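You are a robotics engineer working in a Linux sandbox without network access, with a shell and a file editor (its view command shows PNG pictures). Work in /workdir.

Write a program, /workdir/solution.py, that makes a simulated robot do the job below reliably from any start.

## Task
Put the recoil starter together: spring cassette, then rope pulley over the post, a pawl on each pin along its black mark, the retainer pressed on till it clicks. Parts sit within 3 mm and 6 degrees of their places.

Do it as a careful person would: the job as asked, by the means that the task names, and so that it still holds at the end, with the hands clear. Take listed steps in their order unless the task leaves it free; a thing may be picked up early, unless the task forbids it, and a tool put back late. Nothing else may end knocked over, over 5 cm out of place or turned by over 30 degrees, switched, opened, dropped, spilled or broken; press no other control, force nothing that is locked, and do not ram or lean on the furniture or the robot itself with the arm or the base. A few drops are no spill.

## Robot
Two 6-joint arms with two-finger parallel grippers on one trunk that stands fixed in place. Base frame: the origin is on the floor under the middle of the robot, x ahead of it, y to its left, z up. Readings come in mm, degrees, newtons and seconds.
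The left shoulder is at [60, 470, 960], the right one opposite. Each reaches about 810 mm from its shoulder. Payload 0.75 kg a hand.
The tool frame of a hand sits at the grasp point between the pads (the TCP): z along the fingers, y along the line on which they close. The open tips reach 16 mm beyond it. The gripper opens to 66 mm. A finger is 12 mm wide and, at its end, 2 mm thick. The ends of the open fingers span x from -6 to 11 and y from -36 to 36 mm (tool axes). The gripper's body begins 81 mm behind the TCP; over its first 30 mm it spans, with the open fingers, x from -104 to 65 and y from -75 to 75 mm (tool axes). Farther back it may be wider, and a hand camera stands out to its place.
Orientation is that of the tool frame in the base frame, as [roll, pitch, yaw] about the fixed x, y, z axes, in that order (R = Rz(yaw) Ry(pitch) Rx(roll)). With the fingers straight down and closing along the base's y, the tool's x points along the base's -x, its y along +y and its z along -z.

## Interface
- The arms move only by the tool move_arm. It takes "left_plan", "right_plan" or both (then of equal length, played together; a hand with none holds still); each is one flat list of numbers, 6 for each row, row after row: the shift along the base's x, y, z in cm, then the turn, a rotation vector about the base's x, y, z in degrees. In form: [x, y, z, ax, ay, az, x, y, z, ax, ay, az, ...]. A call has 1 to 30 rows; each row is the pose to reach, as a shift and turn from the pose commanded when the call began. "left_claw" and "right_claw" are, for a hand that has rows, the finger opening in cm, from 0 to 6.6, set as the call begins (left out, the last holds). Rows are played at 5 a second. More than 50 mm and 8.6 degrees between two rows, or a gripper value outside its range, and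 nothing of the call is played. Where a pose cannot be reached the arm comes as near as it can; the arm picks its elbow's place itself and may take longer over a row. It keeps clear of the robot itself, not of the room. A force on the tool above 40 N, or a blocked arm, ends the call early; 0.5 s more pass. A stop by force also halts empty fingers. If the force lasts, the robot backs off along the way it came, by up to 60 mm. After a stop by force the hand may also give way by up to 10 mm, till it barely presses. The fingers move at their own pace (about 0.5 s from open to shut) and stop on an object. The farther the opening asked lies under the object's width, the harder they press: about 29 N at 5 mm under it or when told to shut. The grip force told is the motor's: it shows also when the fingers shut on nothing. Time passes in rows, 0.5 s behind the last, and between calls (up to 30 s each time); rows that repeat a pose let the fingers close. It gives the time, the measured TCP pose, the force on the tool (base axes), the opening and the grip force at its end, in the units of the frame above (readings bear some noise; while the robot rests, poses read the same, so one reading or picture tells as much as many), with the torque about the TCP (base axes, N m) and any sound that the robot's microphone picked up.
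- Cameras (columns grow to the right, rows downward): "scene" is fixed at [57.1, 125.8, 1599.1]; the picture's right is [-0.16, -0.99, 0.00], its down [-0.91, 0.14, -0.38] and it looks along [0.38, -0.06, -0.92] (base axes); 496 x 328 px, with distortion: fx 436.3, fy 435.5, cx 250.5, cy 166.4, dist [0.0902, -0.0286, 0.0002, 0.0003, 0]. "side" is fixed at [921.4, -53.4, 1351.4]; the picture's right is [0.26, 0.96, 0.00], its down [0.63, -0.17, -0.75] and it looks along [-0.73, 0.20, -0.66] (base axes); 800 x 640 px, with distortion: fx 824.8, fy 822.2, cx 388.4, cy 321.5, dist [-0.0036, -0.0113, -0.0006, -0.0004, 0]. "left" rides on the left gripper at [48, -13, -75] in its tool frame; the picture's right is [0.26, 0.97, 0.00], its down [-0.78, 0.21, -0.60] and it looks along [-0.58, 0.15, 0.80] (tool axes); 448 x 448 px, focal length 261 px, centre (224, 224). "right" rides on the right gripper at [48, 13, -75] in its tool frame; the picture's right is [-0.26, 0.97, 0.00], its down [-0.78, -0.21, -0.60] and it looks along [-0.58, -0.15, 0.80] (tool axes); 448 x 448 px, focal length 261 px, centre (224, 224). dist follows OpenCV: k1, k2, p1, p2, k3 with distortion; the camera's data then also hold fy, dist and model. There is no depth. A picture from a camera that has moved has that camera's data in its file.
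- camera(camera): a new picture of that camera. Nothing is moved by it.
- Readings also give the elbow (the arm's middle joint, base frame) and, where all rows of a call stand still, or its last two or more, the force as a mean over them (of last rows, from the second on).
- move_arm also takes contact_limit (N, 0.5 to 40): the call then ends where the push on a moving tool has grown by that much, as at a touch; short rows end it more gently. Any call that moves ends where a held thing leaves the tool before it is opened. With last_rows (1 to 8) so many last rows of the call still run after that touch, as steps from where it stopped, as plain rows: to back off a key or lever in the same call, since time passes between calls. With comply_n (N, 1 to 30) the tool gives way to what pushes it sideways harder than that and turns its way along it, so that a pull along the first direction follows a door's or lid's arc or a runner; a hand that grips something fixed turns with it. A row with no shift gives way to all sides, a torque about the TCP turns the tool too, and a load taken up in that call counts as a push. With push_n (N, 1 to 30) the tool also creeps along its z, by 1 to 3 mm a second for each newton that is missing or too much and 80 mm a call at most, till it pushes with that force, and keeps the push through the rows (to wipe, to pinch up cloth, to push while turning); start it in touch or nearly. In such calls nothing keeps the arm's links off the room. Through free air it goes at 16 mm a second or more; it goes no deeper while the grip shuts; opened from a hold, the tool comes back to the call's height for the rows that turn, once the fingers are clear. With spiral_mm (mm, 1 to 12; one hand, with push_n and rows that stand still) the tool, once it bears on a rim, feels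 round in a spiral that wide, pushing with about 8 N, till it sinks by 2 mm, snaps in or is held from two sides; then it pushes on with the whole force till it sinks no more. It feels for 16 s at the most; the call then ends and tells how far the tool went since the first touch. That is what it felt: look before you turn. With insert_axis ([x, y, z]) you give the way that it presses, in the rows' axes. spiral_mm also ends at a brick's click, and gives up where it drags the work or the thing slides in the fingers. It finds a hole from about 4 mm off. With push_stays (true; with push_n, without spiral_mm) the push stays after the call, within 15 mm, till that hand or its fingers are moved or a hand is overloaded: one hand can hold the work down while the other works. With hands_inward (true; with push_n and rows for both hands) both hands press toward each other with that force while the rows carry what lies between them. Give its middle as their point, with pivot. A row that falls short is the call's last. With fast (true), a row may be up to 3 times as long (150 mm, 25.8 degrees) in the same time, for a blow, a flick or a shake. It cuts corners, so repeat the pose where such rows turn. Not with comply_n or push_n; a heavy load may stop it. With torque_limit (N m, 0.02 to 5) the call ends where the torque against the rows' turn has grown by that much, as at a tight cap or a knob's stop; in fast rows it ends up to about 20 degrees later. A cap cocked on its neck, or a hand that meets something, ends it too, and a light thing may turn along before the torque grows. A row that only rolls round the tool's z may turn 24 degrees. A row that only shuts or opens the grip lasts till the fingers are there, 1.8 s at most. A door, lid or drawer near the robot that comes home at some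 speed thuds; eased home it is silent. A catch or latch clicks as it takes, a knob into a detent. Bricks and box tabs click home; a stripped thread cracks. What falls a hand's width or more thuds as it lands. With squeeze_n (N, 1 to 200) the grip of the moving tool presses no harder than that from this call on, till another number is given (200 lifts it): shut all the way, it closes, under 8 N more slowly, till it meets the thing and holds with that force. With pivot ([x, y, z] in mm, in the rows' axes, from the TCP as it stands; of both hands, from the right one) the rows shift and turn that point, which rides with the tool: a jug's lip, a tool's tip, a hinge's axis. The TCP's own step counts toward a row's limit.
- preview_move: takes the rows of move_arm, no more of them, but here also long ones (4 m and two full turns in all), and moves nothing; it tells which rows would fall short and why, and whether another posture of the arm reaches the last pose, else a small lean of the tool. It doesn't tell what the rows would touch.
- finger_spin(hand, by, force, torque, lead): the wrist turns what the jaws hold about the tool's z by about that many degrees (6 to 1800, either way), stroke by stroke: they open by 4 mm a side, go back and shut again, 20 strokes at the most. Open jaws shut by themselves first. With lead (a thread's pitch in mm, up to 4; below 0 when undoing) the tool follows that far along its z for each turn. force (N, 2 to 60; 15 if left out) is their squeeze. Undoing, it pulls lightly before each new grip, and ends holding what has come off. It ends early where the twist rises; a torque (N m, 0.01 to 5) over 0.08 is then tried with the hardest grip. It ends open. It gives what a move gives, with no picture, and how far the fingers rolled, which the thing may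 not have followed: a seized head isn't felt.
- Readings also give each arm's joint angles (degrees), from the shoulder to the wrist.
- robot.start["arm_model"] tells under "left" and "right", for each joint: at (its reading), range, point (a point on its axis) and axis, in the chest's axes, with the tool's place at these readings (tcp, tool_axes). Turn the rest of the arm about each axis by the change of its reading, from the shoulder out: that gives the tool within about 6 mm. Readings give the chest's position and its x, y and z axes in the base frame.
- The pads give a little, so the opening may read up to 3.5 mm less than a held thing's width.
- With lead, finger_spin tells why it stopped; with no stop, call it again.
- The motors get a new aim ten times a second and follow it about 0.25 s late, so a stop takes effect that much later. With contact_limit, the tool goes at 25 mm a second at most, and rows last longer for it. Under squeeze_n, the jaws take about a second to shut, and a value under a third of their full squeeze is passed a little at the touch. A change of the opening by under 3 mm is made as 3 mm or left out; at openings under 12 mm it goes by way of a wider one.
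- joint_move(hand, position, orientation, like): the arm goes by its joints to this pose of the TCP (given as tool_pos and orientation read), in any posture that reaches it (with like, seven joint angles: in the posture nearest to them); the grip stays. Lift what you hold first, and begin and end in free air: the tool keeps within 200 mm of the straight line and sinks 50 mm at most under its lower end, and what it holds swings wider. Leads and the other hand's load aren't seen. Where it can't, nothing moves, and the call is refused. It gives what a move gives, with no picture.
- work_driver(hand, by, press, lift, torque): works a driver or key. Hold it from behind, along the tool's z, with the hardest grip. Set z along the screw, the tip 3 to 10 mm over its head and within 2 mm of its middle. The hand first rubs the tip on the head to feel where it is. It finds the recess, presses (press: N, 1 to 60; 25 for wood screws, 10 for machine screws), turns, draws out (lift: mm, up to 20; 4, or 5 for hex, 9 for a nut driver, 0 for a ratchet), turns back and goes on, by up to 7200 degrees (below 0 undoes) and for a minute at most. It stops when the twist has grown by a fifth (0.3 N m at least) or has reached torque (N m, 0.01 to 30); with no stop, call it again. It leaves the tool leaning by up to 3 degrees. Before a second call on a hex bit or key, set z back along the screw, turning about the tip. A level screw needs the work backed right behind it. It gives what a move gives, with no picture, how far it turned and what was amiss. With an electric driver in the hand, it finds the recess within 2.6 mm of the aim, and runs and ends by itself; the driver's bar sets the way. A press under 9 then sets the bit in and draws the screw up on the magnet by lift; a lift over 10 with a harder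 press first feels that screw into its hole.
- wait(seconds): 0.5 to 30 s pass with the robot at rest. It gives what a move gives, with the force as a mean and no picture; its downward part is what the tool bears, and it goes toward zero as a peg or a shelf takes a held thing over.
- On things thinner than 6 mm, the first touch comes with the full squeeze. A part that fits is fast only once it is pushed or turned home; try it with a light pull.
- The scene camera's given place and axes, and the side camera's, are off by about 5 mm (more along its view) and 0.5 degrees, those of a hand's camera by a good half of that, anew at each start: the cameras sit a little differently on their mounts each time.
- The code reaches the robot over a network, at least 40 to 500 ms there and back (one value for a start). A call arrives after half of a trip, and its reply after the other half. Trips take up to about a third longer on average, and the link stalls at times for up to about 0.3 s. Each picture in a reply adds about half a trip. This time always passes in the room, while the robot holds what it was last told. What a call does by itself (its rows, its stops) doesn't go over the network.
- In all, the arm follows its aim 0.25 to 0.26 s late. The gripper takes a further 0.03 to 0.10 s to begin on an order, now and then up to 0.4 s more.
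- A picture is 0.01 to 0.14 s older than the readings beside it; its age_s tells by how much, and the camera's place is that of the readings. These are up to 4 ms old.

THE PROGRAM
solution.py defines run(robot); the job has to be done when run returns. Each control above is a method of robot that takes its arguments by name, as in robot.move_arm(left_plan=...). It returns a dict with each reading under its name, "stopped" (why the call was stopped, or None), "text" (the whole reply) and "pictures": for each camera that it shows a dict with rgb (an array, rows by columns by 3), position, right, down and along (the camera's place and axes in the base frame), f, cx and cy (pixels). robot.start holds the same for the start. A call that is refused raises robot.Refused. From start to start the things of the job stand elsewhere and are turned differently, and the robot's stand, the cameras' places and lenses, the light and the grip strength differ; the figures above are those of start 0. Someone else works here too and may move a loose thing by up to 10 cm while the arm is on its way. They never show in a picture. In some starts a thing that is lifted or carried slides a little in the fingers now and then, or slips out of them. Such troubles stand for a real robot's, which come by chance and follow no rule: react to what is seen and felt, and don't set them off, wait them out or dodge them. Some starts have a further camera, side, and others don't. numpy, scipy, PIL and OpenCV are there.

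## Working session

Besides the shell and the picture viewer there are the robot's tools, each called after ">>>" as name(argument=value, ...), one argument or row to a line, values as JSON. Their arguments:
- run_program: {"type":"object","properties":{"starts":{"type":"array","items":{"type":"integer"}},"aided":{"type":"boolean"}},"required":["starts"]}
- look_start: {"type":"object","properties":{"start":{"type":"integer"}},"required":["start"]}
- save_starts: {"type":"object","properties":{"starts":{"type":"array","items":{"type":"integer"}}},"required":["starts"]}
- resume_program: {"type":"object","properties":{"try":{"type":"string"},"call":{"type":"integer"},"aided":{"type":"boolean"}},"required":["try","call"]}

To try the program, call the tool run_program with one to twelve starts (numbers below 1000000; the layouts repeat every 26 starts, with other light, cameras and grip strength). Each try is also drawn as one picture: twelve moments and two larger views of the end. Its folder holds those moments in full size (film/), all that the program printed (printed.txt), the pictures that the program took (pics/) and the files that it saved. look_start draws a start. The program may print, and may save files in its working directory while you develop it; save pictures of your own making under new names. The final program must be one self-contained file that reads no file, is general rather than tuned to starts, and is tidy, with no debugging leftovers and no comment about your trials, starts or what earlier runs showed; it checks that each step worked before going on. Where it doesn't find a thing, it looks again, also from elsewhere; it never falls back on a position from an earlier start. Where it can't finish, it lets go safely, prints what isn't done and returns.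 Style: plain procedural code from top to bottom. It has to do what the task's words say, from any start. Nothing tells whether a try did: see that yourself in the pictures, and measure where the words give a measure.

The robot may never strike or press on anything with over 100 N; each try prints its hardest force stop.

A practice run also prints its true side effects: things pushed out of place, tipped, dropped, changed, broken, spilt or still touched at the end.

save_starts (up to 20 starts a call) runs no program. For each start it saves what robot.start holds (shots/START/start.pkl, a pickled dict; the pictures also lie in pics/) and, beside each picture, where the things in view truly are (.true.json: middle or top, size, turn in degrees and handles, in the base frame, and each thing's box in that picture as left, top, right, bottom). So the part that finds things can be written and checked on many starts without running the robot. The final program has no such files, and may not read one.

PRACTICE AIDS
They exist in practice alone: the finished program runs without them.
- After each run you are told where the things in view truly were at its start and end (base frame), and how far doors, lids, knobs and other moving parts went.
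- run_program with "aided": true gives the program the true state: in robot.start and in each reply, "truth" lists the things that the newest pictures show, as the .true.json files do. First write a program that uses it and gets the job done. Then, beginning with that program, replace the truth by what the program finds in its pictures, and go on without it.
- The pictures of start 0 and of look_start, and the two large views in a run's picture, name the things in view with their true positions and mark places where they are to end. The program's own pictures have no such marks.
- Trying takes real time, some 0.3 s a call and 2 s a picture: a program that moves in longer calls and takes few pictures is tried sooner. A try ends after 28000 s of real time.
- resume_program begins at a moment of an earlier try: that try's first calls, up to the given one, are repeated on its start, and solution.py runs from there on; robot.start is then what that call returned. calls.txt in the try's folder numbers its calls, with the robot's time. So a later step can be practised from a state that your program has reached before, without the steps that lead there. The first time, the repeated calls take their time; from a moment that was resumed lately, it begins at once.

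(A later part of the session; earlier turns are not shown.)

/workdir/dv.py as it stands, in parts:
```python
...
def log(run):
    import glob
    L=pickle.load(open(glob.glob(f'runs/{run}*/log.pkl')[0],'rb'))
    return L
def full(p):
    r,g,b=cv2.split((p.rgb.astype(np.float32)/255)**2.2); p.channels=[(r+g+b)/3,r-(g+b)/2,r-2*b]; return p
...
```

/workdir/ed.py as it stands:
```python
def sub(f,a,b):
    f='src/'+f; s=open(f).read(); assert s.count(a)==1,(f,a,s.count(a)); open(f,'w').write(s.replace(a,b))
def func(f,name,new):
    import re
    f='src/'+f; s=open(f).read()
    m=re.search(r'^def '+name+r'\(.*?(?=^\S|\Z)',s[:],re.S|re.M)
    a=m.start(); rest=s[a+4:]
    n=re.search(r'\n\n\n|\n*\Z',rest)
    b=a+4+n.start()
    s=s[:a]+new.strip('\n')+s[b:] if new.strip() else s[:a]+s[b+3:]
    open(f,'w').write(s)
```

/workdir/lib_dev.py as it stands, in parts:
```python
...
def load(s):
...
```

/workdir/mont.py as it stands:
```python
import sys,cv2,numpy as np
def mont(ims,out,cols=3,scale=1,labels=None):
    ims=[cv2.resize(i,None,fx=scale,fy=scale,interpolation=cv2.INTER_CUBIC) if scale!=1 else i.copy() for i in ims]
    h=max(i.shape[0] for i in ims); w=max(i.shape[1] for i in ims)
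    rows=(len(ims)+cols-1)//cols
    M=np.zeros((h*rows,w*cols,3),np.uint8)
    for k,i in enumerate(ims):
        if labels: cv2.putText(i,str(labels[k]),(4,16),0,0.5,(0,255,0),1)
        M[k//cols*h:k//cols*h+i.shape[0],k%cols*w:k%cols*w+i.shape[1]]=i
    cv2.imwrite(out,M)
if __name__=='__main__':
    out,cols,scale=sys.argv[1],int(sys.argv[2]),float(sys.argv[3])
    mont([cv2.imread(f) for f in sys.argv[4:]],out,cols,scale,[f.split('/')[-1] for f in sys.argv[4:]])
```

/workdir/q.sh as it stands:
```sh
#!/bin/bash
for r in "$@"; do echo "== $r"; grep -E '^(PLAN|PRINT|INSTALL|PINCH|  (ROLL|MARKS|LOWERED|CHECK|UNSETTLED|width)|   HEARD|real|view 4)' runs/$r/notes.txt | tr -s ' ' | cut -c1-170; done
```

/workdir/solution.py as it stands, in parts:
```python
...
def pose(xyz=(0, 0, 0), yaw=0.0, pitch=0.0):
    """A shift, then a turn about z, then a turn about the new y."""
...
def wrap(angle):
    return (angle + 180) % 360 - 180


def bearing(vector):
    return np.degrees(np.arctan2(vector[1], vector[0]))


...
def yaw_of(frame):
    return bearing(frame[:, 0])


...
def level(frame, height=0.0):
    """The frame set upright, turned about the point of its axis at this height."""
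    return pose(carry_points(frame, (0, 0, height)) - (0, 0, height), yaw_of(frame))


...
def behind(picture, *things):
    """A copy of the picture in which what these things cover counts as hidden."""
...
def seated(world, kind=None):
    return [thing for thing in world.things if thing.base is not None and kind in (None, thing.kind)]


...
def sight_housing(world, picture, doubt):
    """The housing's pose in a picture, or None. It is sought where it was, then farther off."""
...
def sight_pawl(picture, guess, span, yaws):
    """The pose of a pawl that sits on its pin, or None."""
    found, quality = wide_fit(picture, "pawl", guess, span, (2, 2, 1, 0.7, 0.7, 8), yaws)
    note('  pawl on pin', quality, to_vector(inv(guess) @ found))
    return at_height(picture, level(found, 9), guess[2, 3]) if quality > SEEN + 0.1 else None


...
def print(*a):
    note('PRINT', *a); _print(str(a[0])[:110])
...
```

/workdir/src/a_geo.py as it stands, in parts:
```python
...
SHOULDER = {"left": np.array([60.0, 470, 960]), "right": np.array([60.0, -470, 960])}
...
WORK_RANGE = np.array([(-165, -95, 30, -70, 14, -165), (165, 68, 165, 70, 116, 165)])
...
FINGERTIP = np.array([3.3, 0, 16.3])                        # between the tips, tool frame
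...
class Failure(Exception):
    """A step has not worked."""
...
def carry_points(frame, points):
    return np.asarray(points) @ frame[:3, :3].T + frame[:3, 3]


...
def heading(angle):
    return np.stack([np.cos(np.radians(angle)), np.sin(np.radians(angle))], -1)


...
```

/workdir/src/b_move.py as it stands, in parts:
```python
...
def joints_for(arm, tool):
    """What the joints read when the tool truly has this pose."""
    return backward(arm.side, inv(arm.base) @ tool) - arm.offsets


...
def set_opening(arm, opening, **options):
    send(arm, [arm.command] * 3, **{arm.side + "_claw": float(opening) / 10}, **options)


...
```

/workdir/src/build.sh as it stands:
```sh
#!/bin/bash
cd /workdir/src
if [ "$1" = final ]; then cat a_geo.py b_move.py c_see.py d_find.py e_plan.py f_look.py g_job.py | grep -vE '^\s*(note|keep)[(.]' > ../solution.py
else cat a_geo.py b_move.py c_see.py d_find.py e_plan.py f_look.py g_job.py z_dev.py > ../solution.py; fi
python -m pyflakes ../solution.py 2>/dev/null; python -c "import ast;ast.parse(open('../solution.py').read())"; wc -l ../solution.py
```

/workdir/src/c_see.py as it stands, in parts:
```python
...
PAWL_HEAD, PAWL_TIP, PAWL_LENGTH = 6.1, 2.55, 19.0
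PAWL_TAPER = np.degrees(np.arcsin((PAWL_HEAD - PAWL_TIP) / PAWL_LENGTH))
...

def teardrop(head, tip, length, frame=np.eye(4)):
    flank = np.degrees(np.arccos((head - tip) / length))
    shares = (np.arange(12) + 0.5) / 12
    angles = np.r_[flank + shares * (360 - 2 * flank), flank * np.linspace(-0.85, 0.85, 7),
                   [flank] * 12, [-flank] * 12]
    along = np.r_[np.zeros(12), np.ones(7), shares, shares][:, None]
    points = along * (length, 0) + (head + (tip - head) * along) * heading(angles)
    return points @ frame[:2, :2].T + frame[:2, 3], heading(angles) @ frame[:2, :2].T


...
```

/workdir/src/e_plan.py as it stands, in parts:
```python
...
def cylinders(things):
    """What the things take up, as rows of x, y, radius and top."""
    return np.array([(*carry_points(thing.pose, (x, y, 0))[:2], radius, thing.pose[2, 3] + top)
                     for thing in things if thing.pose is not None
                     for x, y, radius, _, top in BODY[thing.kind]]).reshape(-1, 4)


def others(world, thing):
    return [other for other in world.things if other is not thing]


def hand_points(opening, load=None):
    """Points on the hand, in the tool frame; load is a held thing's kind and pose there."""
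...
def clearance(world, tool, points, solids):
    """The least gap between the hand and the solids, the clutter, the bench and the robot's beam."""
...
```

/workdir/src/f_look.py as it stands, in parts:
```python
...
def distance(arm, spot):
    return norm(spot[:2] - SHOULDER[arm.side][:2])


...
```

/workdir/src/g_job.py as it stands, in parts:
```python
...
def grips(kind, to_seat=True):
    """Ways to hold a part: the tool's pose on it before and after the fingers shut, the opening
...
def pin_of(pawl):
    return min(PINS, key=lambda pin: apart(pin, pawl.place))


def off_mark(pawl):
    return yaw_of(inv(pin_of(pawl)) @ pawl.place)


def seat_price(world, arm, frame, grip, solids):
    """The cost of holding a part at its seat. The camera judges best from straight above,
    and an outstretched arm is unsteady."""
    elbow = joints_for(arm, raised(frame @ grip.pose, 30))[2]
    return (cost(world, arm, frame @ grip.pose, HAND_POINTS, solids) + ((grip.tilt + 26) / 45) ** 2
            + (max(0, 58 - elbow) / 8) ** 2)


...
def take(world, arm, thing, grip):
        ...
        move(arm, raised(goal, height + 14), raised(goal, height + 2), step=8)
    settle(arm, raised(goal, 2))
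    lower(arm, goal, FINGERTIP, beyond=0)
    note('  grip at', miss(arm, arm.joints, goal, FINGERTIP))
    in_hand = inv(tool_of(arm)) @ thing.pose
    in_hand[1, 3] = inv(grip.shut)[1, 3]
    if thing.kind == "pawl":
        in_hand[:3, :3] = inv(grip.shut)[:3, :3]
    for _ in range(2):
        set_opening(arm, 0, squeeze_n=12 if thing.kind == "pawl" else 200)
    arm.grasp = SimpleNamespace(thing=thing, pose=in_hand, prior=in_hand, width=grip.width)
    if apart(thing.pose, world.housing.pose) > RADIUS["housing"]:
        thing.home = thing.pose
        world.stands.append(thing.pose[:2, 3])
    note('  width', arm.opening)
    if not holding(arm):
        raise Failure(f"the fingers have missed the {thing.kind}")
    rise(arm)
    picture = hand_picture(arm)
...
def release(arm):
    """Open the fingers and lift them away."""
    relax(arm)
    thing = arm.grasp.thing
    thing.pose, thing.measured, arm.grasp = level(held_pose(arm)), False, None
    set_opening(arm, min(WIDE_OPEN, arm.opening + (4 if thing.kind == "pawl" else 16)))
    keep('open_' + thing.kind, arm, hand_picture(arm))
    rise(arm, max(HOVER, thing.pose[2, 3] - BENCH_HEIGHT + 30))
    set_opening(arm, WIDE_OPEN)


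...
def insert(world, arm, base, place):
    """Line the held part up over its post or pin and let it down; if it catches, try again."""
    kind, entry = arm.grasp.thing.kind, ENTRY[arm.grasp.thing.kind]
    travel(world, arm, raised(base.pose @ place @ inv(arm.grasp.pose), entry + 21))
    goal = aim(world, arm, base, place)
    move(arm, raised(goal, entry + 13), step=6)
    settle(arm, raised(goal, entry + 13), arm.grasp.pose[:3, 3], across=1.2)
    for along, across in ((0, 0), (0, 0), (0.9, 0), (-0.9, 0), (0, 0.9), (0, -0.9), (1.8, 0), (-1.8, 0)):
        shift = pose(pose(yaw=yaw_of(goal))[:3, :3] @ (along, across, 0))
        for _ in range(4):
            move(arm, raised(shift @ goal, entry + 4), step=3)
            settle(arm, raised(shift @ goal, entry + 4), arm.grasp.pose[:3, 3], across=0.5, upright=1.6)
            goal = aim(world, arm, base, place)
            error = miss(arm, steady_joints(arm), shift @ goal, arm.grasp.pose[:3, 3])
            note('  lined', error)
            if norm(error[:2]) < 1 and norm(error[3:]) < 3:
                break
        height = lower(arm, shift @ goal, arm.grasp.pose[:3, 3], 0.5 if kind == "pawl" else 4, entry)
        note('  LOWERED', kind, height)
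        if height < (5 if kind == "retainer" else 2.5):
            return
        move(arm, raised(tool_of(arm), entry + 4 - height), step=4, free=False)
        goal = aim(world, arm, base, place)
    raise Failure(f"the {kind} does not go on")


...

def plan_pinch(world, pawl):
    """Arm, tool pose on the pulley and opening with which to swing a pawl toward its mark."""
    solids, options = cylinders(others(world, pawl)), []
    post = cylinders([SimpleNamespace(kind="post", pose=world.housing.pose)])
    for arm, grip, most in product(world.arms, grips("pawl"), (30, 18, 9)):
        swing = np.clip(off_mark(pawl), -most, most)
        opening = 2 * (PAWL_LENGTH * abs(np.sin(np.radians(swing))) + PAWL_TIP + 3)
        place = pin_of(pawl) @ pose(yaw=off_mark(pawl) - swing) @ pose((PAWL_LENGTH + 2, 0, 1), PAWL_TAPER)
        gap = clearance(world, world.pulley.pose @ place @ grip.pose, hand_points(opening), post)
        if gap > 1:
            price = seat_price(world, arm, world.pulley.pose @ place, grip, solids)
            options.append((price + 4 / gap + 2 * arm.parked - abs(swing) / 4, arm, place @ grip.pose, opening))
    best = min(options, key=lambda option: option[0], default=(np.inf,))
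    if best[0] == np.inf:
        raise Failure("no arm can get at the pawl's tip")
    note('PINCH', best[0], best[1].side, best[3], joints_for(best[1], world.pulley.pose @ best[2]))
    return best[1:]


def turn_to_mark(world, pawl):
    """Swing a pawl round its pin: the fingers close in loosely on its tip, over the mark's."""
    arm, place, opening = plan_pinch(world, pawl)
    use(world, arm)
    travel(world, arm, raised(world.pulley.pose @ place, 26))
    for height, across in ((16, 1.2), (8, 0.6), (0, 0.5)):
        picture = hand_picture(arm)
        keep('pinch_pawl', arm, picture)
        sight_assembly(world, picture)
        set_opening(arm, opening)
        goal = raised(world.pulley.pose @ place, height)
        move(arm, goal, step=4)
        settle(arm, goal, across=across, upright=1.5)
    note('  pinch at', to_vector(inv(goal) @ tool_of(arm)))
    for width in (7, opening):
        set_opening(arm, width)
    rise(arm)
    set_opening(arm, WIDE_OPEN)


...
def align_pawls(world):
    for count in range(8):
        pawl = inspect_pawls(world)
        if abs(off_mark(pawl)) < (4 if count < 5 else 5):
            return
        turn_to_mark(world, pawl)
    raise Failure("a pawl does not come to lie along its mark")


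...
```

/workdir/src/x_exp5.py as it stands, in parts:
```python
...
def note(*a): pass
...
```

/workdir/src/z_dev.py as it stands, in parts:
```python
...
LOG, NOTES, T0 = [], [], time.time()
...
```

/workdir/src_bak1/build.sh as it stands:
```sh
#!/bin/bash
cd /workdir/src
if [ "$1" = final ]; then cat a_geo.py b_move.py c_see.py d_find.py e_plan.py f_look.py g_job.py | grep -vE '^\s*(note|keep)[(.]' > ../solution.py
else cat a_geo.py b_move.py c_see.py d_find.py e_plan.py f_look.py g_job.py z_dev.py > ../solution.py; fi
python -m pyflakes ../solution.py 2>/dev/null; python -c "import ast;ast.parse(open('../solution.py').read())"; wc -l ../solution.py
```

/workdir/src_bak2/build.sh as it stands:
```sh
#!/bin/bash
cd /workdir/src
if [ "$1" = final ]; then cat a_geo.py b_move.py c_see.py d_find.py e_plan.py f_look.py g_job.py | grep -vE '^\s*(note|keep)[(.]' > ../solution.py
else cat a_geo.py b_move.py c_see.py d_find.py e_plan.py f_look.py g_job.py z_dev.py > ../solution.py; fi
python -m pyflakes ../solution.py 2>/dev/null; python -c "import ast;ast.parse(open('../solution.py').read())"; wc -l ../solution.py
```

```bash
cd /workdir && ./q.sh 030_start64 030_start69 030_start71
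```

```text
== 030_start64
INSTALL cassette call 0
view 4 [ 0. 0.54 -0.1 -3.07 -0.65 -1.35] [ 513.38 -142.54 697.45] 37.06 misfit 3.07 base [0. 0. 4.55] 0.0
view 4 [ 0. -0.02 -0.01 -0.28 -0.43 -0.98] [ 506.35 -134.08 699.9 ] 37.78 misfit 0.38 base [ 7.03 -8.47 2.1 ] -0.72
PLAN cassette 61.67 left tilt 10 w 54.4 relay [460. 0.] [-36.02 39.68 102.27 12.07 31. -45.53]
 width 53.8
PLAN cassette 3.28 right tilt 15 w 54.4 seat [0. 0.] [ 47.04 64.2 49.87 11.87 53.16 -31.18]
 width 52.4
 LOWERED cassette 0.2
 CHECK cassette 0.83 [-0.43 0.31 0.32 0.07 0.06 0. ]
INSTALL pulley call 106
PLAN pulley 4.25 right tilt 20 w 52.0 seat [0. 0.] [59.13 65.54 45.2 5.13 49.56 -4.26]
 width 52.9
 LOWERED pulley 0.37
 CHECK pulley 0.87 [-0.65 -0.62 0.53 0.2 0.15 0.26]
INSTALL pawl call 156
PLAN pawl 5.18 left tilt 20 w 10.5 relay [440. 0.] [-44.47 64.39 51. 19.5 53.61 -59.44]
 width 11.3
PLAN pawl 2.33 right tilt 10 w 10.5 seat [17. 0.] [ 49.47 65.04 47.27 7.44 58.68 -22.49]
 width 11.3
 LOWERED pawl 0.04
 ROLL 2.1
 ROLL -0.24
 CHECK pawl 0.87 [ 0.54 -0.99 -0.98 -1.24 0.14 -1.07]
INSTALL pawl call 239
PLAN pawl 4.13 left tilt 15 w 10.5 relay [440. 0.] [-37.04 62.34 54.11 11.72 52.53 -42.36]
 width 11.0
PLAN pawl 2.66 right tilt 15 w 10.5 seat [-17. 0.] [54.43 62.88 52.63 -9.92 54.63 52.74]
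 width 11.0
 LOWERED pawl 0.0
 ROLL -2.42
 ROLL -0.19
 CHECK pawl 0.99 [-0.87 -0.45 -0.54 -0.7 0.29 -0.87]
INSTALL retainer call 312
 MARKS 2 [-1.21 -2.23]
PLAN retainer 10.13 right tilt -30 w 20.5 seat [0. 0.] [ 41.31 65.59 50.79 -7. 34.74 -160.45]
 width 20.2
 LOWERED retainer 0.55
 HEARD 351 676.6 ['heard: snap']
 CHECK retainer 0.86 [-0.05 0.44 -1.27 -0.77 -0.05 -0. ]
PRINT The starter is assembled.
real 661.83 cpu 22.85
== 030_start69
INSTALL cassette call 0
view 4 [-0. 0.01 -0.01 -2.87 0.39 0.76] [482.24 0.54 699.65] -132.69 misfit 0.85 base [0. 0. 2.35] 0.0
PLAN cassette 3.88 left tilt -20 w 54.4 seat [0. 0.] [-44.31 45.02 93.37 3.13 61.23 -0.24]
 width 54.9
 LOWERED cassette 0.5
 CHECK cassette 0.96 [-0.52 0.58 0.65 -0.01 0.24 -0. ]
INSTALL pulley call 68
PLAN pulley 4.19 left tilt -20 w 52.0 seat [0. 0.] [-55.26 54.38 69.64 19.16 69.44 42.1 ]
 width 52.9
 LOWERED pulley 1.83
 CHECK pulley 0.93 [ 0.03 0.5 0.85 -0.28 0.05 -0.02]
INSTALL pawl call 114
view 4 [-0. 0.04 0.02 0.57 -0.67 -0.07] [491.62 10.72 700.63] -130.57 misfit 0.65 base [ -8.96 -11.87 1.2 ] -1.21
PLAN pawl 3.48 right tilt 5 w 10.5 relay [380. -20.] [ 36.76 58.41 60.77 3.78 58.09 -49.28]
 width 11.2
PLAN pawl 4.1 left tilt 20 w 10.5 seat [17. 0.] [-54.75 53.79 73.57 -6.86 33.34 22.36]
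 width 11.2
 LOWERED pawl 0.09
 ROLL 0.15
 CHECK pawl 1.0 [ 0.52 -0.05 -0.73 0. -0.37 -0.44]
INSTALL pawl call 192
PLAN pawl 6.39 left tilt 25 w 10.5 seat [-17. 0.] [-61.75 67.79 45.35 3.68 41.47 -2.53]
 width 11.2
 LOWERED pawl -0.09
 ROLL -2.91
 ROLL 2.17
 ROLL -2.59
 CHECK pawl 0.97 [-1.74 -0.63 -0.8 0.01 1.01 -0.47]
INSTALL retainer call 244
 MARKS 2 [1.89 0.97]
PLAN retainer 10.75 right tilt 40 w 20.5 relay [380. 80.] [ 33.81 66.67 52.4 20.22 23.56 -28.76]
 width 21.0
PLAN retainer 3.68 left tilt 20 w 20.5 seat [0. 0.] [-46.66 42.52 97.3 -20.47 23.8 47.59]
 width 21.0
 LOWERED retainer 1.77
 HEARD 316 595.2 ['heard: snap']
 CHECK retainer 0.76 [-0.16 0.11 0.4 -0.55 -0.23 0.01]
PRINT The starter is assembled.
real 608.48 cpu 20.74
== 030_start71
INSTALL cassette call 0
view 4 [-0. -0.05 0.03 -3.89 -3.46 -2.6 ] [429.22 91.73 700.06] -60.92 misfit 0.53 base [0. 0. 1.94] -0.0
PLAN cassette 8.84 left tilt 40 w 54.4 relay [440. 240.] [-44.66 67.83 50.99 42.23 34.31 -55.15]
 width 52.4
PLAN cassette 0.37 left tilt 0 w 54.4 seat [0. 0.] [-31.39 42.64 95.25 3.89 45.59 16.21]
 width 54.7
 LOWERED cassette 0.47
 CHECK cassette 0.88 [ 0.35 -0.19 0.56 -0.03 0.19 0. ]
INSTALL pulley call 98
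PLAN pulley 0.36 left tilt -5 w 52.0 seat [0. 0.] [-35.64 24.57 133.12 2.55 30.77 -3.25]
 width 51.4
 LOWERED pulley 1.09
 CHECK pulley 0.91 [ 0.57 -0.25 0.74 -0.07 -0.15 0.13]
INSTALL pawl call 141
PLAN pawl 1.44 left tilt 10 w 10.5 seat [17. 0.] [-56.12 62.71 52.62 -0.98 59.09 28.82]
 width 11.2
 LOWERED pawl -0.06
 ROLL -1.02
 CHECK pawl 0.78 [-0.66 -0.45 -0.55 0.86 0.48 -0.17]
INSTALL pawl call 179
view 4 [ 0. -0.03 -0.04 0.71 -0.02 1.38] [420.67 106.38 700.04] -60.18 misfit 0.76 base [ 5.31 -13.49 1.49] -1.75
PLAN pawl 5.9 left tilt 25 w 10.5 seat [-17. 0.] [-59.12 65.56 50.04 11.68 43.62 -14.22]
 width 11.1
 LOWERED pawl 0.02
 ROLL -0.16
 CHECK pawl 0.93 [ 0.26 -0.35 -0.3 -0.39 -0.04 0.25]
INSTALL retainer call 231
 MARKS 2 [ 0.69 -1.69]
PLAN retainer 9.16 right tilt 35 w 20.5 seat [0. 0.] [ 39.21 65.2 53.36 8.81 27.09 -16.06]
 width 20.9
 LOWERED retainer 1.85
 HEARD 268 412.1 ['heard: snap']
 CHECK retainer 0.81 [-0.39 -0.35 0.45 -1.44 0.98 -0. ]
PRINT The starter is assembled.
real 449.35 cpu 20.05
```

```bash
cd /workdir && for r in 030_start61 030_start59; do awk '/^INSTALL pawl/{n++} n==2' runs/$r/notes.txt | grep -E 'INSTALL|pawl on pin|pulley q|by pawl|ROLL|LOWERED|CHECK|MARKS|\[[0-9]+ (aim|open|after|inspect)|^    z' | tr -s ' ' | cut -c1-150 | head -60; done
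```

```text
INSTALL pawl call 146
 z 2.04 [ 0.44 -0.12 1.52] [-5.5, 7.7, 5.0] 41.5
 z 0.52 [0.52 0.12 0.48] [-1.3, 3.5, 0.7] 41.5
 z 6.84 [2.65 0.22 7.91] [-1.3, 1.3, 1.1] 11.0
 z 3.84 [0.3 0.8 1.9] [-7.0, 1.8, 3.4] 11.0
 z 0.84 [-0.73 0.81 0.12] [-0.7, 0.3, 5.8] 11.0
 z -1.28 [-0.63 0.71 0.12] [-7.4, 2.5, 9.3] 11.0
 z -3.41 [-0.66 0.68 0.17] [-7.3, 3.0, 9.4] 11.0
 z -5.57 [-0.7 0.63 -0.3 ] [-6.4, 3.3, 11.7] 11.0
 z -7.27 [-0.8 0.53 -0.82] [-5.6, 3.2, 13.3] 11.2
 z -8.45 [-0.89 0.54 -0.93] [-2.3, 1.9, 11.8] 11.2
 [33 open_pawl t=334.9]
 z 0.0 [-0.6 0.45 0.81] [-2.3, 0.8, 3.2] 42.2
 z -1.0 [-0.32 0.17 -1.38] [-2.4, 1.2, 3.6] 42.2
 [38 aim_pawl t=385.7]
 pawl on pin 0.94 [ 0.01 -0.09 -0.31 -0.33 -0.03 -0.79]
 by pawl [0.47]
 pulley q 0.9 [ 0.03 0.22 0.56 -0.62 0.06 -1.42]
 [39 aim_pawl t=393.2]
 pawl on pin 0.96 [ 0.11 -0.18 -0.33 -0.28 -0.03 0.6 ]
 by pawl [2.23]
 pulley q 0.88 [-0.05 -0. 0.55 -0.6 -0.05 -1.67]
 z 10.46 [ 0.37 -0.71 10.77] [-3.3, 3.0, 1.6] 11.0
 z 7.46 [0.8 0.05 8.25] [0.9, 0.0, 3.2] 11.0
 z 4.46 [-0.49 0.49 5.26] [-5.2, 3.8, 3.0] 11.0
 z 1.46 [0.12 0.59 4.66] [-4.1, 3.4, 5.6] 11.0
 z -1.54 [0.68 0.57 3.16] [-0.3, 1.1, 5.8] 11.0
 z -4.54 [1.68 0.43 1.97] [0.3, -0.5, 6.4] 11.0
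 z -7.01 [1.91 0.69 0.4 ] [-1.7, 1.8, 9.3] 11.0
 LOWERED pawl 0.4
 [40 aim_pawl t=403.6]
 pawl on pin 0.96 [ 0.15 1.24 -0.22 -0.28 -0.09 -0.35]
 by pawl [1.31]
 pulley q 0.71 [ 1.41 0.04 0.7 -0.31 -0.14 -0.85]
 ROLL -0.55
 [41 open_pawl t=408.5]
 [42 after_pawl t=413.6]
 pawl on pin 0.96 [ 0.34 0.29 -0.23 -0.21 -0.15 7.66]
 by pawl [1.15]
 pulley q 0.94 [ 0.11 0.11 0.66 -0.55 0.07 -0.79]
 CHECK pawl 0.98 [-0.48 -0.89 -0.28 -2.11 0.47 -1.83]
INSTALL retainer call 216
 [43 inspect_pawl t=417.4]
 pawl on pin 0.91 [ 0.09 0.03 -0.41 0.07 -0.06 0.12]
 pawl on pin 0.99 [-0.01 0.12 -0.22 -0.48 0.08 -0.01]
 by pawl [ 1.1 -0.53]
 pulley q 0.91 [-0.11 -0.11 0.77 -0.57 -0.24 -0.43]
 by pawl [ 0.94 -0.09]
 MARKS 2 [ 3.97 -2.67]
 z 0.0 [ 0.25 -0.02 -0.07] [-2.8, 0.7, 3.2] 45.1
 [48 aim_retainer t=453.2]
 pawl on pin 0.52 [ -3.29 1.22 0.03 -0.02 0.02 -27.96]
 pawl on pin 0.0 [ 0. 0. 0. 0. 0. -0.]
 by pawl []
 pulley q 0.87 [-0.04 0.03 0.17 -0.33 -0.19 0.01]
 [49 aim_retainer t=464.3]
 pawl on pin 0.0 [-0. 0. 0. 0. 0. -0.]
 pawl on pin 0.73 [ 0.23 -3.9 0.04 -0.08 -0.02 11.89]
 by pawl [1.79]
 pulley q 0.97 [ 0.14 -0.11 0.34 -0.51 -0.26 -2.66]
INSTALL pawl call 201
 z 0.0 [ 0.27 0.62 -0.17] [-6.9, -3.6, 5.1] 42.0
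 [43 aim_pawl t=366.2]
 pawl on pin 0.9 [-0.29 -0.08 -0.66 -0.48 0.17 -0.06]
 by pawl [-0.03]
 pulley q 0.96 [ 0.04 0.1 0.57 -0.05 0.01 0.06]
 [44 aim_pawl t=373.2]
 pawl on pin 0.97 [-0.01 -0.18 -0.53 -0.51 0.18 0.24]
 by pawl [-0.]
 pulley q 0.89 [-0.11 0.02 0.52 0.01 0.04 -0.18]
 z 9.78 [-0.44 0.48 10.12] [12.5, 13.5, -5.2] 11.0
 z 6.78 [-0.34 -0.89 8.57] [0.9, 0.3, 2.5] 11.0
 z 3.78 [-0.07 -0.41 7.66] [3.1, 1.7, 2.7] 11.0
 z 0.78 [-1.65 -1.12 3.44] [-7.5, -7.6, 3.8] 11.0
 z -2.22 [-1.43 0.65 0.83] [2.1, 1.4, 2.8] 11.0
 z -3.55 [-1.4 0.57 0.44] [-1.1, -1.4, 3.5] 11.0
 z -4.55 [-1.37 0.53 0.36] [-0.5, 1.5, 3.7] 11.0
 z -5.55 [-1.35 0.66 0.16] [0.9, -0.5, 3.3] 11.0
 z -6.55 [-1.02 0.88 -0.13] [4.3, 4.6, 5.6] 11.0
 LOWERED pawl -0.13
 [45 aim_pawl t=382.1]
 pawl on pin 0.99 [ 0.57 0.85 -0.47 -0.35 0.06 2.61]
 by pawl [1.72]
 pulley q 0.89 [-1.26 -0.14 0.76 -0.23 0.01 1.21]
 ROLL -2.48
 [46 aim_pawl t=384.3]
 pawl on pin 0.99 [-0.23 -0.29 -0.41 -0.39 0.09 0.34]
 by pawl [-1.26]
 pulley q 0.87 [ 0.13 -0.24 0.64 0.04 -0.05 1.29]
 ROLL -0.58
 [47 open_pawl t=386.9]
 [48 after_pawl t=390.4]
 pawl on pin 0.86 [-0.7 -0.04 -0.23 -0.1 0.01 6.96]
 by pawl [-2.43]
 pulley q 0.97 [ 0.27 -0.73 0.64 -0.16 0.04 3.33]
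 CHECK pawl 0.95 [-0.15 -0.79 -0.42 -0.99 -0.47 -0.64]
INSTALL retainer call 247
 [49 inspect_pawl t=401.0]
 pawl on pin 0.94 [-0.47 0.09 -0.17 -0.31 0.09 -0.44]
 pawl on pin 0.97 [ 0.13 0. 0.02 -0.15 0.08 -0.56]
 by pawl [-1.16 -0.56]
 pulley q 0.79 [-0.12 -0.06 0.35 0.38 0.01 -0. ]
 by pawl [-0.18 0.17]
 MARKS 2 [-1.43 6.5 ]
INSTALL retainer call 251
 [50 inspect_pawl t=404.1]
 pawl on pin 0.91 [-0.11 -0.09 -0.14 -0.29 0.14 0.1 ]
 pawl on pin 0.94 [ 0.04 -0.11 -0.06 -0.31 0.18 -0.4 ]
 by pawl [-0.08 0.28]
 pulley q 0.85 [ 0.09 -0.01 0.34 0.45 0.05 -0. ]
 by pawl [-0.1 0.1]
 MARKS 2 [-1.43 6. ]
INSTALL retainer call 254
 [51 inspect_pawl t=407.3]
 pawl on pin 0.94 [ 0.02 0.02 0.13 -0.34 0.16 -0.44]
 pawl on pin 0.93 [ 0.01 -0.05 -0.07 -0.26 0.21 -0.02]
 by pawl [-0.32 0.07]
 pulley q 0.74 [ 0.02 -0.31 0.76 0.29 0.11 0. ]
 by pawl [ 0.1 -0.1]
 MARKS 2 [-1.76 6.1 ]
```

```bash
cd /workdir && cat dv.py | head -40; cat > t_o.py <<'EOF'
from dv import *
import solution as s
for run in sys.argv[1:]:
    L=log(run)
    for i,e in enumerate(L):
        name,side,p,tool,op,prior,w=e[:7]
        if name not in('aim_pawl','open_pawl','after_pawl'): continue
        world=pickle.loads(w); p=full(p)
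        if not seated(world,'pawl'): continue
        pawl=seated(world,'pawl')[0]
        if 'ref' not in dir() or ref[0]!=run: ref=(run,pawl.pose.copy(),world.housing.pose.copy())
        h=sight_housing(world,p,(8,8,1,.5,.5,5))
        f=sight_pawl(behind(p,('post',world.housing.pose)),pawl.pose,4.8,range(-30,31,6))
        if f is None or h is None: print(run,i,name,'-'); continue
        r=inv(level(h,46))@f
        print(run,i,name,op,'pawl1 in housing',r[:2,3].round(2),'yaw',round(yaw_of(r),1),'bearing',round(bearing(r[:,3]),1),'off',round(wrap(yaw_of(r)-bearing(r[:,3])-101.9),1),'housing',h[:2,3].round(1),round(yaw_of(h),1))
EOF
python t_o.py 030_start61 030_start59 030_start99 030_start69 030_start64 030_start71
```

```text
import sys,pickle,cv2,numpy as np
import solution as s
from solution import *
from mont import mont
from builtins import print
np.set_printoptions(precision=2,suppress=True,linewidth=200)
def log(run):
    import glob
    L=pickle.load(open(glob.glob(f'runs/{run}*/log.pkl')[0],'rb'))
    return L
def full(p):
    r,g,b=cv2.split((p.rgb.astype(np.float32)/255)**2.2); p.channels=[(r+g+b)/3,r-(g+b)/2,r-2*b]; return p
def crop(p,items,centre=None,half=70,z=4,gam=.8):
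    im=cv2.resize((255*(p.rgb[:,:,::-1]/255)**gam).astype(np.uint8),None,fx=z,fy=z,interpolation=cv2.INTER_CUBIC)
    for (kind,T),col in zip(items,[(0,255,0),(255,0,255),(255,255,0),(0,0,255)]):
        for u in edges_in_view(p,kind,T)[1]: cv2.circle(im,tuple(np.round(((u+.5)*z-.5)*16).astype(int)),16,col,-1,cv2.LINE_AA,4)
    c=project(p,items[0][1],[0,0,5]) if centre is None else centre
    x,y=np.clip(np.round(c).astype(int),half,448-half)
    return im[(y-half)*z:(y+half)*z,(x-half)*z:(x+half)*z].copy()
030_start61 33 open_pawl -
030_start61 38 aim_pawl 11.0 pawl1 in housing [  3.11 -18.04] yaw 16.8 bearing -80.2 off -4.8 housing [476.7 136.9] -48.8
030_start61 39 aim_pawl 11.0 pawl1 in housing [  2.64 -17.95] yaw 17.5 bearing -81.6 off -2.7 housing [476.4 136.9] -48.8
030_start61 40 aim_pawl 11.0 pawl1 in housing [  2.45 -16.71] yaw 17.4 bearing -81.7 off -2.9 housing [475.9 136.7] -48.8
030_start61 41 open_pawl 15.2 pawl1 in housing [  2.61 -16.37] yaw 24.5 bearing -80.9 off 3.6 housing [475. 136.] -49.2
030_start61 42 after_pawl 66.0 pawl1 in housing [  2.3  -16.16] yaw 24.8 bearing -81.9 off 4.8 housing [474.4 136.7] -49.2
030_start59 43 aim_pawl 11.0 pawl1 in housing [ -5.28 -17.43] yaw -6.4 bearing -106.8 off -1.4 housing [511.2 -18.7] 43.4
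030_start59 44 aim_pawl 11.0 pawl1 in housing [ -5.23 -17.49] yaw -6.1 bearing -106.6 off -1.4 housing [511.1 -18.7] 43.4
030_start59 45 aim_pawl 11.0 pawl1 in housing [ -4.49 -16.57] yaw -3.5 bearing -105.2 off -0.3 housing [511.4 -19. ] 43.5
030_start59 46 aim_pawl 11.0 pawl1 in housing [ -4.6  -16.63] yaw -3.2 bearing -105.5 off 0.4 housing [511.4 -19.3] 43.5
030_start59 47 open_pawl 15.0 pawl1 in housing [ -5.14 -16.63] yaw 3.1 bearing -107.2 off 8.3 housing [512.  -20.6] 43.5
030_start59 48 after_pawl 66.0 pawl1 in housing [ -5.29 -16.6 ] yaw 3.8 bearing -107.7 off 9.5 housing [512.3 -21.1] 43.1
030_start99 42 open_pawl -
030_start99 47 aim_pawl 11.0 pawl1 in housing [  9.01 -15.33] yaw 34.7 bearing -59.6 off -7.7 housing [522.2 209.2] -40.8
030_start99 48 aim_pawl 11.0 pawl1 in housing [  8.58 -15.47] yaw 36.9 bearing -61.0 off -4.0 housing [521.9 209.2] -40.8
030_start99 49 aim_pawl 11.0 pawl1 in housing [  8.01 -14.37] yaw 37.4 bearing -60.9 off -3.6 housing [522.6 208.3] -40.6
030_start99 50 open_pawl 15.0 pawl1 in housing [  8.08 -14.15] yaw 37.1 bearing -60.3 off -4.6 housing [522.4 206.9] -40.5
030_start99 51 after_pawl 65.9 pawl1 in housing [  7.99 -14.1 ] yaw 39.0 bearing -60.5 off -2.4 housing [522.3 207.3] -40.6
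030_start69 42 aim_pawl 11.2 pawl1 in housing [17.38 -4.71] yaw 86.3 bearing -15.2 off -0.4 housing [483.4  -0.7] -132.2
030_start69 43 aim_pawl 11.2 pawl1 in housing [16.77 -6.18] yaw 87.1 bearing -20.2 off 5.5 housing [483.2  -0.6] -132.1
030_start69 44 aim_pawl 11.2 pawl1 in housing [15.91 -4.48] yaw 86.9 bearing -15.7 off 0.7 housing [482.7  -0.4] -131.9
030_start69 45 aim_pawl 11.2 pawl1 in housing [15.85 -4.39] yaw 86.3 bearing -15.5 off -0.1 housing [482.5  -0.6] -131.9
030_start69 46 aim_pawl 11.2 pawl1 in housing [16.05 -4.28] yaw 87.3 bearing -14.9 off 0.4 housing [482.7  -0.9] -131.9
030_start69 47 open_pawl 15.1 pawl1 in housing [15.84 -4.32] yaw 116.4 bearing -15.3 off 29.7 housing [482.2  -1.4] -131.8
030_start69 48 after_pawl 66.1 pawl1 in housing [15.81 -4.54] yaw 87.5 bearing -16.0 off 1.6 housing [482.4  -1.2] -131.8
030_start64 48 open_pawl -
030_start64 53 aim_pawl 11.0 pawl1 in housing [ -9.08 -16.11] yaw -20.2 bearing -119.4 off -2.7 housing [ 514.2 -137.7] 37.7
030_start64 54 aim_pawl 11.0 pawl1 in housing [ -9.02 -16.05] yaw -34.7 bearing -119.3 off -17.3 housing [ 514.1 -138. ] 37.7
030_start64 55 aim_pawl -
030_start64 56 aim_pawl -
030_start64 57 open_pawl -
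030_start64 58 after_pawl 66.0 pawl1 in housing [ -7.75 -14.43] yaw -16.5 bearing -118.3 off -0.1 housing [ 514.2 -139.9] 37.3
030_start71 42 aim_pawl 11.1 pawl1 in housing [-5.19 17.9 ] yaw -152.7 bearing 106.2 off -0.8 housing [426.2  92.8] -61.8
030_start71 43 aim_pawl 11.1 pawl1 in housing [-5.   18.08] yaw -152.8 bearing 105.4 off -0.2 housing [426.6  92.9] -61.8
030_start71 44 aim_pawl 11.1 pawl1 in housing [-4.39 17.41] yaw -153.3 bearing 104.1 off 0.7 housing [426.4  93.2] -61.8
030_start71 45 open_pawl 15.1 pawl1 in housing [-3.97 17.11] yaw -153.1 bearing 103.0 off 1.9 housing [427.7  94. ] -62.1
030_start71 46 after_pawl 66.0 pawl1 in housing [-4.06 16.89] yaw -153.4 bearing 103.5 off 1.2 housing [427.7  94.1] -62.1
```

```bash
cd /workdir && cat > t_pin.py <<'EOF'
from dv import *
class R: pass
world=pickle.load(open('runs/030_start59/w_retainer_251.pkl','rb'))
post=cylinders([SimpleNamespace(kind="post", pose=world.housing.pose)])
for pawl in seated(world,'pawl'):
    print(off_mark(pawl), pawl.pose[:2,3], yaw_of(pawl.pose), [round(distance(a,pawl.pose[:2,3])) for a in world.arms],[round(bearing(pawl.pose[:2,3]-SHOULDER[a.side][:2])) for a in world.arms])
    swing=off_mark(pawl)
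    opening = 2 * (PAWL_LENGTH * abs(np.sin(np.radians(swing))) + PAWL_TIP + 3)
    for arm in world.arms:
        rows=[]
        for grip in grips('pawl'):
            place = pin_of(pawl) @ pose((PAWL_LENGTH + 2, 0, 1), PAWL_TAPER)
            tool=world.pulley.pose@place@grip.pose; q=joints_for(arm,tool)
            rows.append((np.abs(q-q.clip(*WORK_RANGE)).sum(),grip.tilt,q,clearance(world,tool,hand_points(opening),post)))
        rows.sort(key=lambda r:r[0])
        for r in rows[:7]: print('  ',arm.side,round(r[0],1),r[1],r[2],round(r[3],1))
EOF
python t_pin.py
```

```text
-1.4296250775204666 [502.55  -5.42] -141.36837364370098 [650, 642] [-47, 46]
   left 29.9 0 [-49.58  79.24  11.36   4.32  90.38 -89.84] 3.9
   left 29.9 0 [-50.16  79.24  11.36   4.32  90.38  89.58] 5.7
   left 29.9 5 [-48.5   79.29  11.36  -0.68  90.51  91.27] 4.9
   left 29.9 5 [-51.24  79.29  11.36   9.32  90.4  -91.53] 5.3
   left 30.0 -5 [-47.93  79.34  11.36  -0.68  90.51 -88.15] 2.7
   left 30.0 -5 [-51.82  79.34  11.36   9.32  90.4   87.89] 6.5
   left 30.1 10 [-46.86  79.48  11.36  -5.66  90.79  92.94] 3.6
   right 0.0 -30 [  47.97   50.18   76.     -7.87   22.26 -162.73] 9.4
   right 0.0 10 [46.94 64.69 40.2   0.45 63.07  8.95] 6.5
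   right 0.0 15 [47.17 59.36 51.78 -0.51 51.88  9.82] 7.3
   right 0.0 20 [47.4  55.59 60.59 -1.85 41.92 11.11] 8.2
   right 0.0 25 [47.64 52.79 67.86 -3.87 32.57 13.13] 9.1
   right 0.0 30 [47.88 50.74 74.04 -7.29 23.62 16.57] 10.1
   right 0.0 35 [ 48.13  49.29  79.38 -14.1   15.11  23.43] 10.6
6.504355579732006 [519.17 -36.46] 46.56560701355152 [684, 631] [-48, 43]
   left 29.9 0 [-46.7   79.22  11.36   4.32  90.4  -86.96] 4.3
   left 29.9 0 [-47.25  79.22  11.36   4.32  90.4   92.49] 3.0
   left 29.9 5 [-45.68  79.27  11.36  -0.66  90.78  94.08] 3.9
   left 29.9 5 [-48.28  79.27  11.36   9.31  90.16 -88.58] 3.2
   left 30.0 -5 [-45.14  79.31  11.36  -0.66  90.78 -85.38] 5.3
   left 30.0 -5 [-48.83  79.32  11.36   9.32  90.16  90.87] 2.0
   left 30.1 10 [-44.13  79.45  11.36  -5.62  91.3   95.62] 5.0
   right 0.0 20 [43.71 64.02 43.39  0.19 50.52  6.  ] -0.2
   right 0.0 25 [43.82 59.71 53.61 -0.63 39.64  6.81] -1.3
   right 0.0 30 [43.94 56.75 61.51 -1.92 29.74  8.1 ] -2.2
   right 0.0 35 [44.05 54.66 67.98 -4.24 20.42 10.43] -3.1
   right 2.5 40 [44.17 53.32 73.37 -9.57 11.53 15.78] -3.7
   right 3.8 -40 [  44.21   53.02   75.04  -10.92   10.2  -162.8 ] -2.6
   right 4.0 -35 [  44.09   54.13   69.98   -4.7    18.98 -169.05] -3.0
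```

```bash
cd /workdir && awk '/^INSTALL pawl/{n++} n==2||n==3' runs/030_start99/notes.txt | tr -s ' ' | cut -c1-170 | head -36; grep -hE 'grip at' runs/030_*/notes.txt | tr -s ' ' | cut -c1-70 | head -50
```

```text
INSTALL pawl call 190
 way 1 8.0 3
 [35 see_pawl t=285.6]
 sight pawl [570. 36.] 0.99 [574.77 38.98 702.59] -127.8
 direct inf relay 11.85 easiest 0.32
PLAN pawl 11.85 left tilt 40 w 10.5 relay [400. 200.] [-32.33 67.63 51.36 -48.38 38.21 71.43]
 way 0 26.62 2
 [36 over_pawl t=292.1]
 over 0.99 [ 1.46 -0.53 -0. -0.13 0.13 -0.21] 0.59
 [37 over_pawl t=295.2]
 over 0.99 [-0.08 -0.81 0.19 -0.23 0.08 0.21] 0.77
 z 0.0 [1.78 0.11 2.36] [7.2, -4.3, -2.0] 41.6
 z -2.36 [ 0.27 -0.43 0.7 ] [3.2, -1.5, 2.9] 41.6
 z -3.36 [ 0.23 -0.46 0.69] [-7.2, 3.7, 6.2] 41.6
 z -4.36 [ 0.35 -0.43 0.58] [-1.8, 0.9, 7.2] 41.6
 grip at [-0.35 0.43 -0.58 0.79 0.66 -0.33]
 width 0.0
PRINT Trouble: the fingers have missed the pawl.
INSTALL pawl call 207
 way 0 26.96 2
 [38 see_pawl t=315.9]
 sight pawl [584. 18.] 1.0 [580.37 21.96 702.16] -49.67
 direct inf relay 5.36 easiest 0.32
PLAN pawl 5.36 left tilt 35 w 10.5 relay [380. 160.] [-41.12 67.06 50.32 -1.49 28.74 -3.98]
 way 0 33.7 2
 [39 over_pawl t=321.3]
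 over 0.87 [ 0.05 -0.03 0.22 -0.03 0.07 0.15] 0.38
 [40 over_pawl t=324.3]
 over 0.91 [-0.1 -0.32 0.09 0.03 0.08 -0.16] 0.47
 z 0.0 [ 0.17 -0.28 1.22] [-4.0, 3.8, 3.7] 42.2
 z -1.22 [ 0.06 -0.19 0.82] [-5.5, 5.3, 5.8] 42.2
 z -2.22 [ 0.86 -0.79 1.27] [0.8, -0.3, 2.7] 42.2
 z -3.49 [ 0.86 -0.7 0.79] [-0.5, 1.1, 4.2] 42.2
 z -4.49 [ 0.96 -0.94 0.81] [-1.4, 1.9, 6.3] 42.2
 z -5.49 [ 1.07 -1.04 0.61] [-3.5, 3.0, 7.5] 42.2
 z -6.49 [ 1.34 -1.41 0.62] [-1.8, 1.2, 7.6] 42.2
 grip at [-0.59 -0.27 0.1 -0.3 0.28 0.23]
 grip at [-0.14 -0.36 -0.28 -0.17 0.19 0.26]
 grip at [-1.52 -0.66 -0.63 0.26 -0.23 -0.49]
 grip at [-1.83 -0.7 -0.49 -0.21 0.64 0.56]
 grip at [-0.27 -0.62 0.17 -0.42 0.33 -0.03]
 grip at [-0.43 0.41 0.82 0.37 0.38 0.15]
 grip at [-0.48 -0.46 -0.58 -0.32 -0.11 -0.29]
 grip at [ 0.72 -1.21 1.29 -0.38 -0.18 -0.09]
 grip at [-0.52 -0.12 -0.48 0.2 0.41 -0.08]
 grip at [ 0.32 -0.17 1.38 0.22 0.06 0.01]
 grip at [-0.25 0.02 0.07 0.27 0.37 -0.08]
 grip at [-0.69 0.5 -0.07 -0.03 1.02 -0.34]
 grip at [-0.33 -0.19 0.46 -0.69 0.43 0.4 ]
 grip at [-0.22 -0.99 -0.37 -0.63 0.82 0.35]
 grip at [-0. -1.11 0.18 0.05 -0.34 -0.02]
 grip at [ 0.08 0.51 -0.07 -0.22 0.33 -0.13]
 grip at [ 0.67 0.25 -0.2 0.08 -0.01 -0.33]
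 grip at [ 0.25 -0.33 0.4 0.3 0.59 0.29]
 grip at [1.11 0.81 1.75 0.59 0.21 0.48]
 grip at [-1.15 0.88 -0.32 0.91 0.29 -0.06]
 grip at [-1.44 2.14 -0.45 1.06 0.36 0.25]
 grip at [-0.01 -0.09 -0.46 -0.55 0.11 -0.09]
 grip at [ 0.37 -0.27 0.4 0.09 0.04 0.01]
 grip at [-0.18 0.87 -0.17 0.54 1. -0.54]
 grip at [-0.13 -0.49 0.21 -0.71 0.46 -0.53]
 grip at [-0.16 -0.46 0.86 -0.05 -0.04 0.13]
 grip at [-0.68 0.63 -0.47 0.54 0.87 0.28]
 grip at [-0.63 -0.15 -0.19 0.1 -0.06 -0.14]
 grip at [-0.81 0.75 0.13 0.22 0.11 0.19]
 grip at [ 0.19 0.04 0.97 0.66 0.12 -0.01]
 grip at [ 0.66 0.41 -0.08 0.25 0.31 -0.17]
 grip at [-0.34 0.27 -0.34 -0.21 0.09 -0.36]
 grip at [-0.25 0.1 0.23 0.21 0.28 0.16]
 grip at [-0.96 1.54 -0.6 0.62 0.51 0.07]
 grip at [-0.57 0.39 -0.88 0.03 0.58 0.03]
 grip at [-1.83 1.42 0.29 0.55 0.55 -0.25]
 grip at [-0.35 0.43 -0.58 0.79 0.66 -0.33]
 grip at [-1.34 1.41 -0.62 0.77 0.81 0.32]
 grip at [ 0.1 -0.35 1.83 0.26 0.33 -0.1 ]
 grip at [ 1.55 -1.22 1.37 -0.02 -0.25 -0.05]
```

```bash
cd /workdir && python - <<'EOF'
from ed import *
sub('g_job.py','''    for _ in range(2):
        set_opening(arm, 0, squeeze_n=12 if thing.kind == "pawl" else 200)
''','''    for squeeze in (6, 12) if thing.kind == "pawl" else (200, 200):
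        set_opening(arm, 0, squeeze_n=squeeze)
        note('  shut', arm.opening, arm.reply['time'])
''')
sub('g_job.py','arm.opening + (4 if thing.kind == "pawl" else 16)','arm.opening + (3.3 if thing.kind == "pawl" else 16)')
sub('g_job.py','0.5 if kind == "pawl" else 4, entry)','-1.8 if kind == "pawl" else 4, entry)')
sub('g_job.py','if height < (5 if kind == "retainer" else 2.5):','if height < {"pawl": 4, "retainer": 5}.get(kind, 2.5):')
func('g_job.py','plan_pinch','''
def pinched_span(tool):
    """From where to where, across the fingers, a pawl reaches in between the pads of a tool on it."""
    rim = teardrop(PAWL_HEAD, PAWL_TIP, PAWL_LENGTH, count=60)[0]
    x, y, z = (carry_points(inv(tool), [(*point, z) for point in rim for z in (5, 7, 9)]) - FINGERTIP).T
    between = y[(np.abs(x) < 5.4) & (z < 0)]
    return between.min(), between.max()


def plan_pinch(world, pawl):
    """Arm, tool pose on the pulley, and the openings before and after, to swing a pawl toward its mark."""
    solids, options = cylinders(others(world, pawl)), []
    post = cylinders([SimpleNamespace(kind="post", pose=world.housing.pose)])
    for grip, skew in product(grips("pawl"), (0, 15, -15, 30, -30, 45, -45)):
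        tool = pose((PAWL_LENGTH, 0, 1), skew) @ pose((2.5, 0, 0), PAWL_TAPER) @ grip.pose
        low, high = pinched_span(tool)
        tool = tool @ pose((0, (low + high) / 2, 0))
        for arm, most in product(world.arms, (30, 18, 9)):
            swing = np.clip(off_mark(pawl), -most, most)
            opening = high - low + 2 * (PAWL_LENGTH * abs(np.sin(np.radians(swing))) + 2.5)
            place = pin_of(pawl) @ pose(yaw=off_mark(pawl) - swing) @ tool
            price = seat_price(world, arm, world.pulley.pose @ place @ inv(grip.pose), grip, solids)
            if price < np.inf:
                gap = clearance(world, world.pulley.pose @ place, hand_points(opening), post)
                price += (4 / gap if gap > 1 else np.inf) + (skew / 20) ** 2 + 2 * arm.parked - abs(swing) / 4
                options.append((price, arm, place, opening, high - low + 0.5))
    best = min(options, key=lambda option: option[0], default=(np.inf,))
    if best[0] == np.inf:
        raise Failure("no arm can get at the pawl's tip")
    note('PINCH', best[0], best[1].side, best[3], best[4], 'yaw', yaw_of(inv(pin_of(pawl)) @ best[2]), joints_for(best[1], world.pulley.pose @ best[2]))
    return best[1:]
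''')
sub('g_job.py','arm, place, opening = plan_pinch(world, pawl)','arm, place, opening, width = plan_pinch(world, pawl)')
sub('g_job.py','''    for width in (7, opening):
        set_opening(arm, width)
''','''    set_opening(arm, width, squeeze_n=6)
    note('  pinched', width, arm.opening)
    set_opening(arm, opening)
''')
sub('g_job.py','if abs(off_mark(pawl)) < (4 if count < 5 else 5):','if abs(off_mark(pawl)) < 3 + 0.3 * count:')
func('c_see.py','teardrop','''
def teardrop(head, tip, length, frame=np.eye(4), count=12):
    flank = np.degrees(np.arccos((head - tip) / length))
    shares = (np.arange(count) + 0.5) / count
    round_tip = flank * np.linspace(-0.85, 0.85, count // 2 + 1)
    angles = np.r_[flank + shares * (360 - 2 * flank), round_tip, [flank] * count, [-flank] * count]
    along = np.r_[np.zeros(count), np.ones(len(round_tip)), shares, shares][:, None]
    points = along * (length, 0) + (head + (tip - head) * along) * heading(angles)
    return points @ frame[:2, :2].T + frame[:2, 3], heading(angles) @ frame[:2, :2].T
''')
EOF
src/build.sh; cat > t_pin.py <<'EOF'
from dv import *
import time
world=pickle.load(open('runs/030_start59/w_retainer_251.pkl','rb'))
for pawl in seated(world,'pawl'):
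    t=time.time(); plan_pinch(world,pawl); print(s.NOTES[-1],time.time()-t)
for skew in (0,15,30,45,-30):
  for grip in grips('pawl')[:19:4]:
    tool = pose((PAWL_LENGTH, 0, 1), skew) @ pose((2.5, 0, 0), PAWL_TAPER) @ grip.pose
    print(skew,grip.tilt,np.round(pinched_span(tool),1),end=' | ')
  print()
EOF
python t_pin.py
```

```text
1702 ../solution.py
PINCH 2.15 right 11.95 6.5 yaw -0.0 [47.17 59.23 52.04 -0.52 51.75  9.83] 0.4875199794769287
PINCH 6.42 right 20.59 11.79 yaw -30.0 [  49.13   60.22   55.03  -25.31   41.8  -123.04] 0.4604489803314209
0 -40 [-2.8  2.8] | 0 -20 [-3.  3.] | 0 0 [-3.1  3.1] | 0 20 [-3.5  3.5] | 0 40 [-4.  4.] | 
15 -40 [-2.5  3.4] | 15 -20 [-2.5  3.9] | 15 0 [-2.5  4.1] | 15 20 [-2.5  5.1] | 15 40 [-2.5  6.6] | 
30 -40 [-2.5  4.5] | 30 -20 [-2.5  5.3] | 30 0 [-2.5  5.7] | 30 20 [-2.5  7.5] | 30 40 [-2.5 10. ] | 
45 -40 [-2.5  6.4] | 45 -20 [-2.5  7.7] | 45 0 [-2.5  8.8] | 45 20 [-2.5 11.6] | 45 40 [-2.5 15.7] | 
-30 -40 [-4.5  2.5] | -30 -20 [-5.3  2.5] | -30 0 [-5.7  2.5] | -30 20 [-7.5  2.5] | -30 40 [-10.    2.5] | 
```

```bash
cd /workdir && python - <<'EOF'
from ed import *
sub('g_job.py','''        tool = pose((PAWL_LENGTH, 0, 1), skew) @ pose((2.5, 0, 0), PAWL_TAPER) @ grip.pose
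''','''        ahead = 2.5 + 6 * max(0, grip.pose[0, 2])
        tool = pose((PAWL_LENGTH, 0, 1), skew) @ pose((ahead, 0, 0), PAWL_TAPER) @ grip.pose
''')
EOF
src/build.sh; python t_pin.py | head -2; echo 030_start59/w_retainer_251.pkl > resume.txt
```

```text
1703 ../solution.py
PINCH 2.15 right 11.95 6.5 yaw -0.0 [47.17 59.23 52.04 -0.52 51.75  9.83] 0.4334225654602051
PINCH 3.8 right 16.09 7.29 yaw -15.0 [  46.07   60.46   52.65  -10.84   41.95 -150.06] 0.41411280632019043
```

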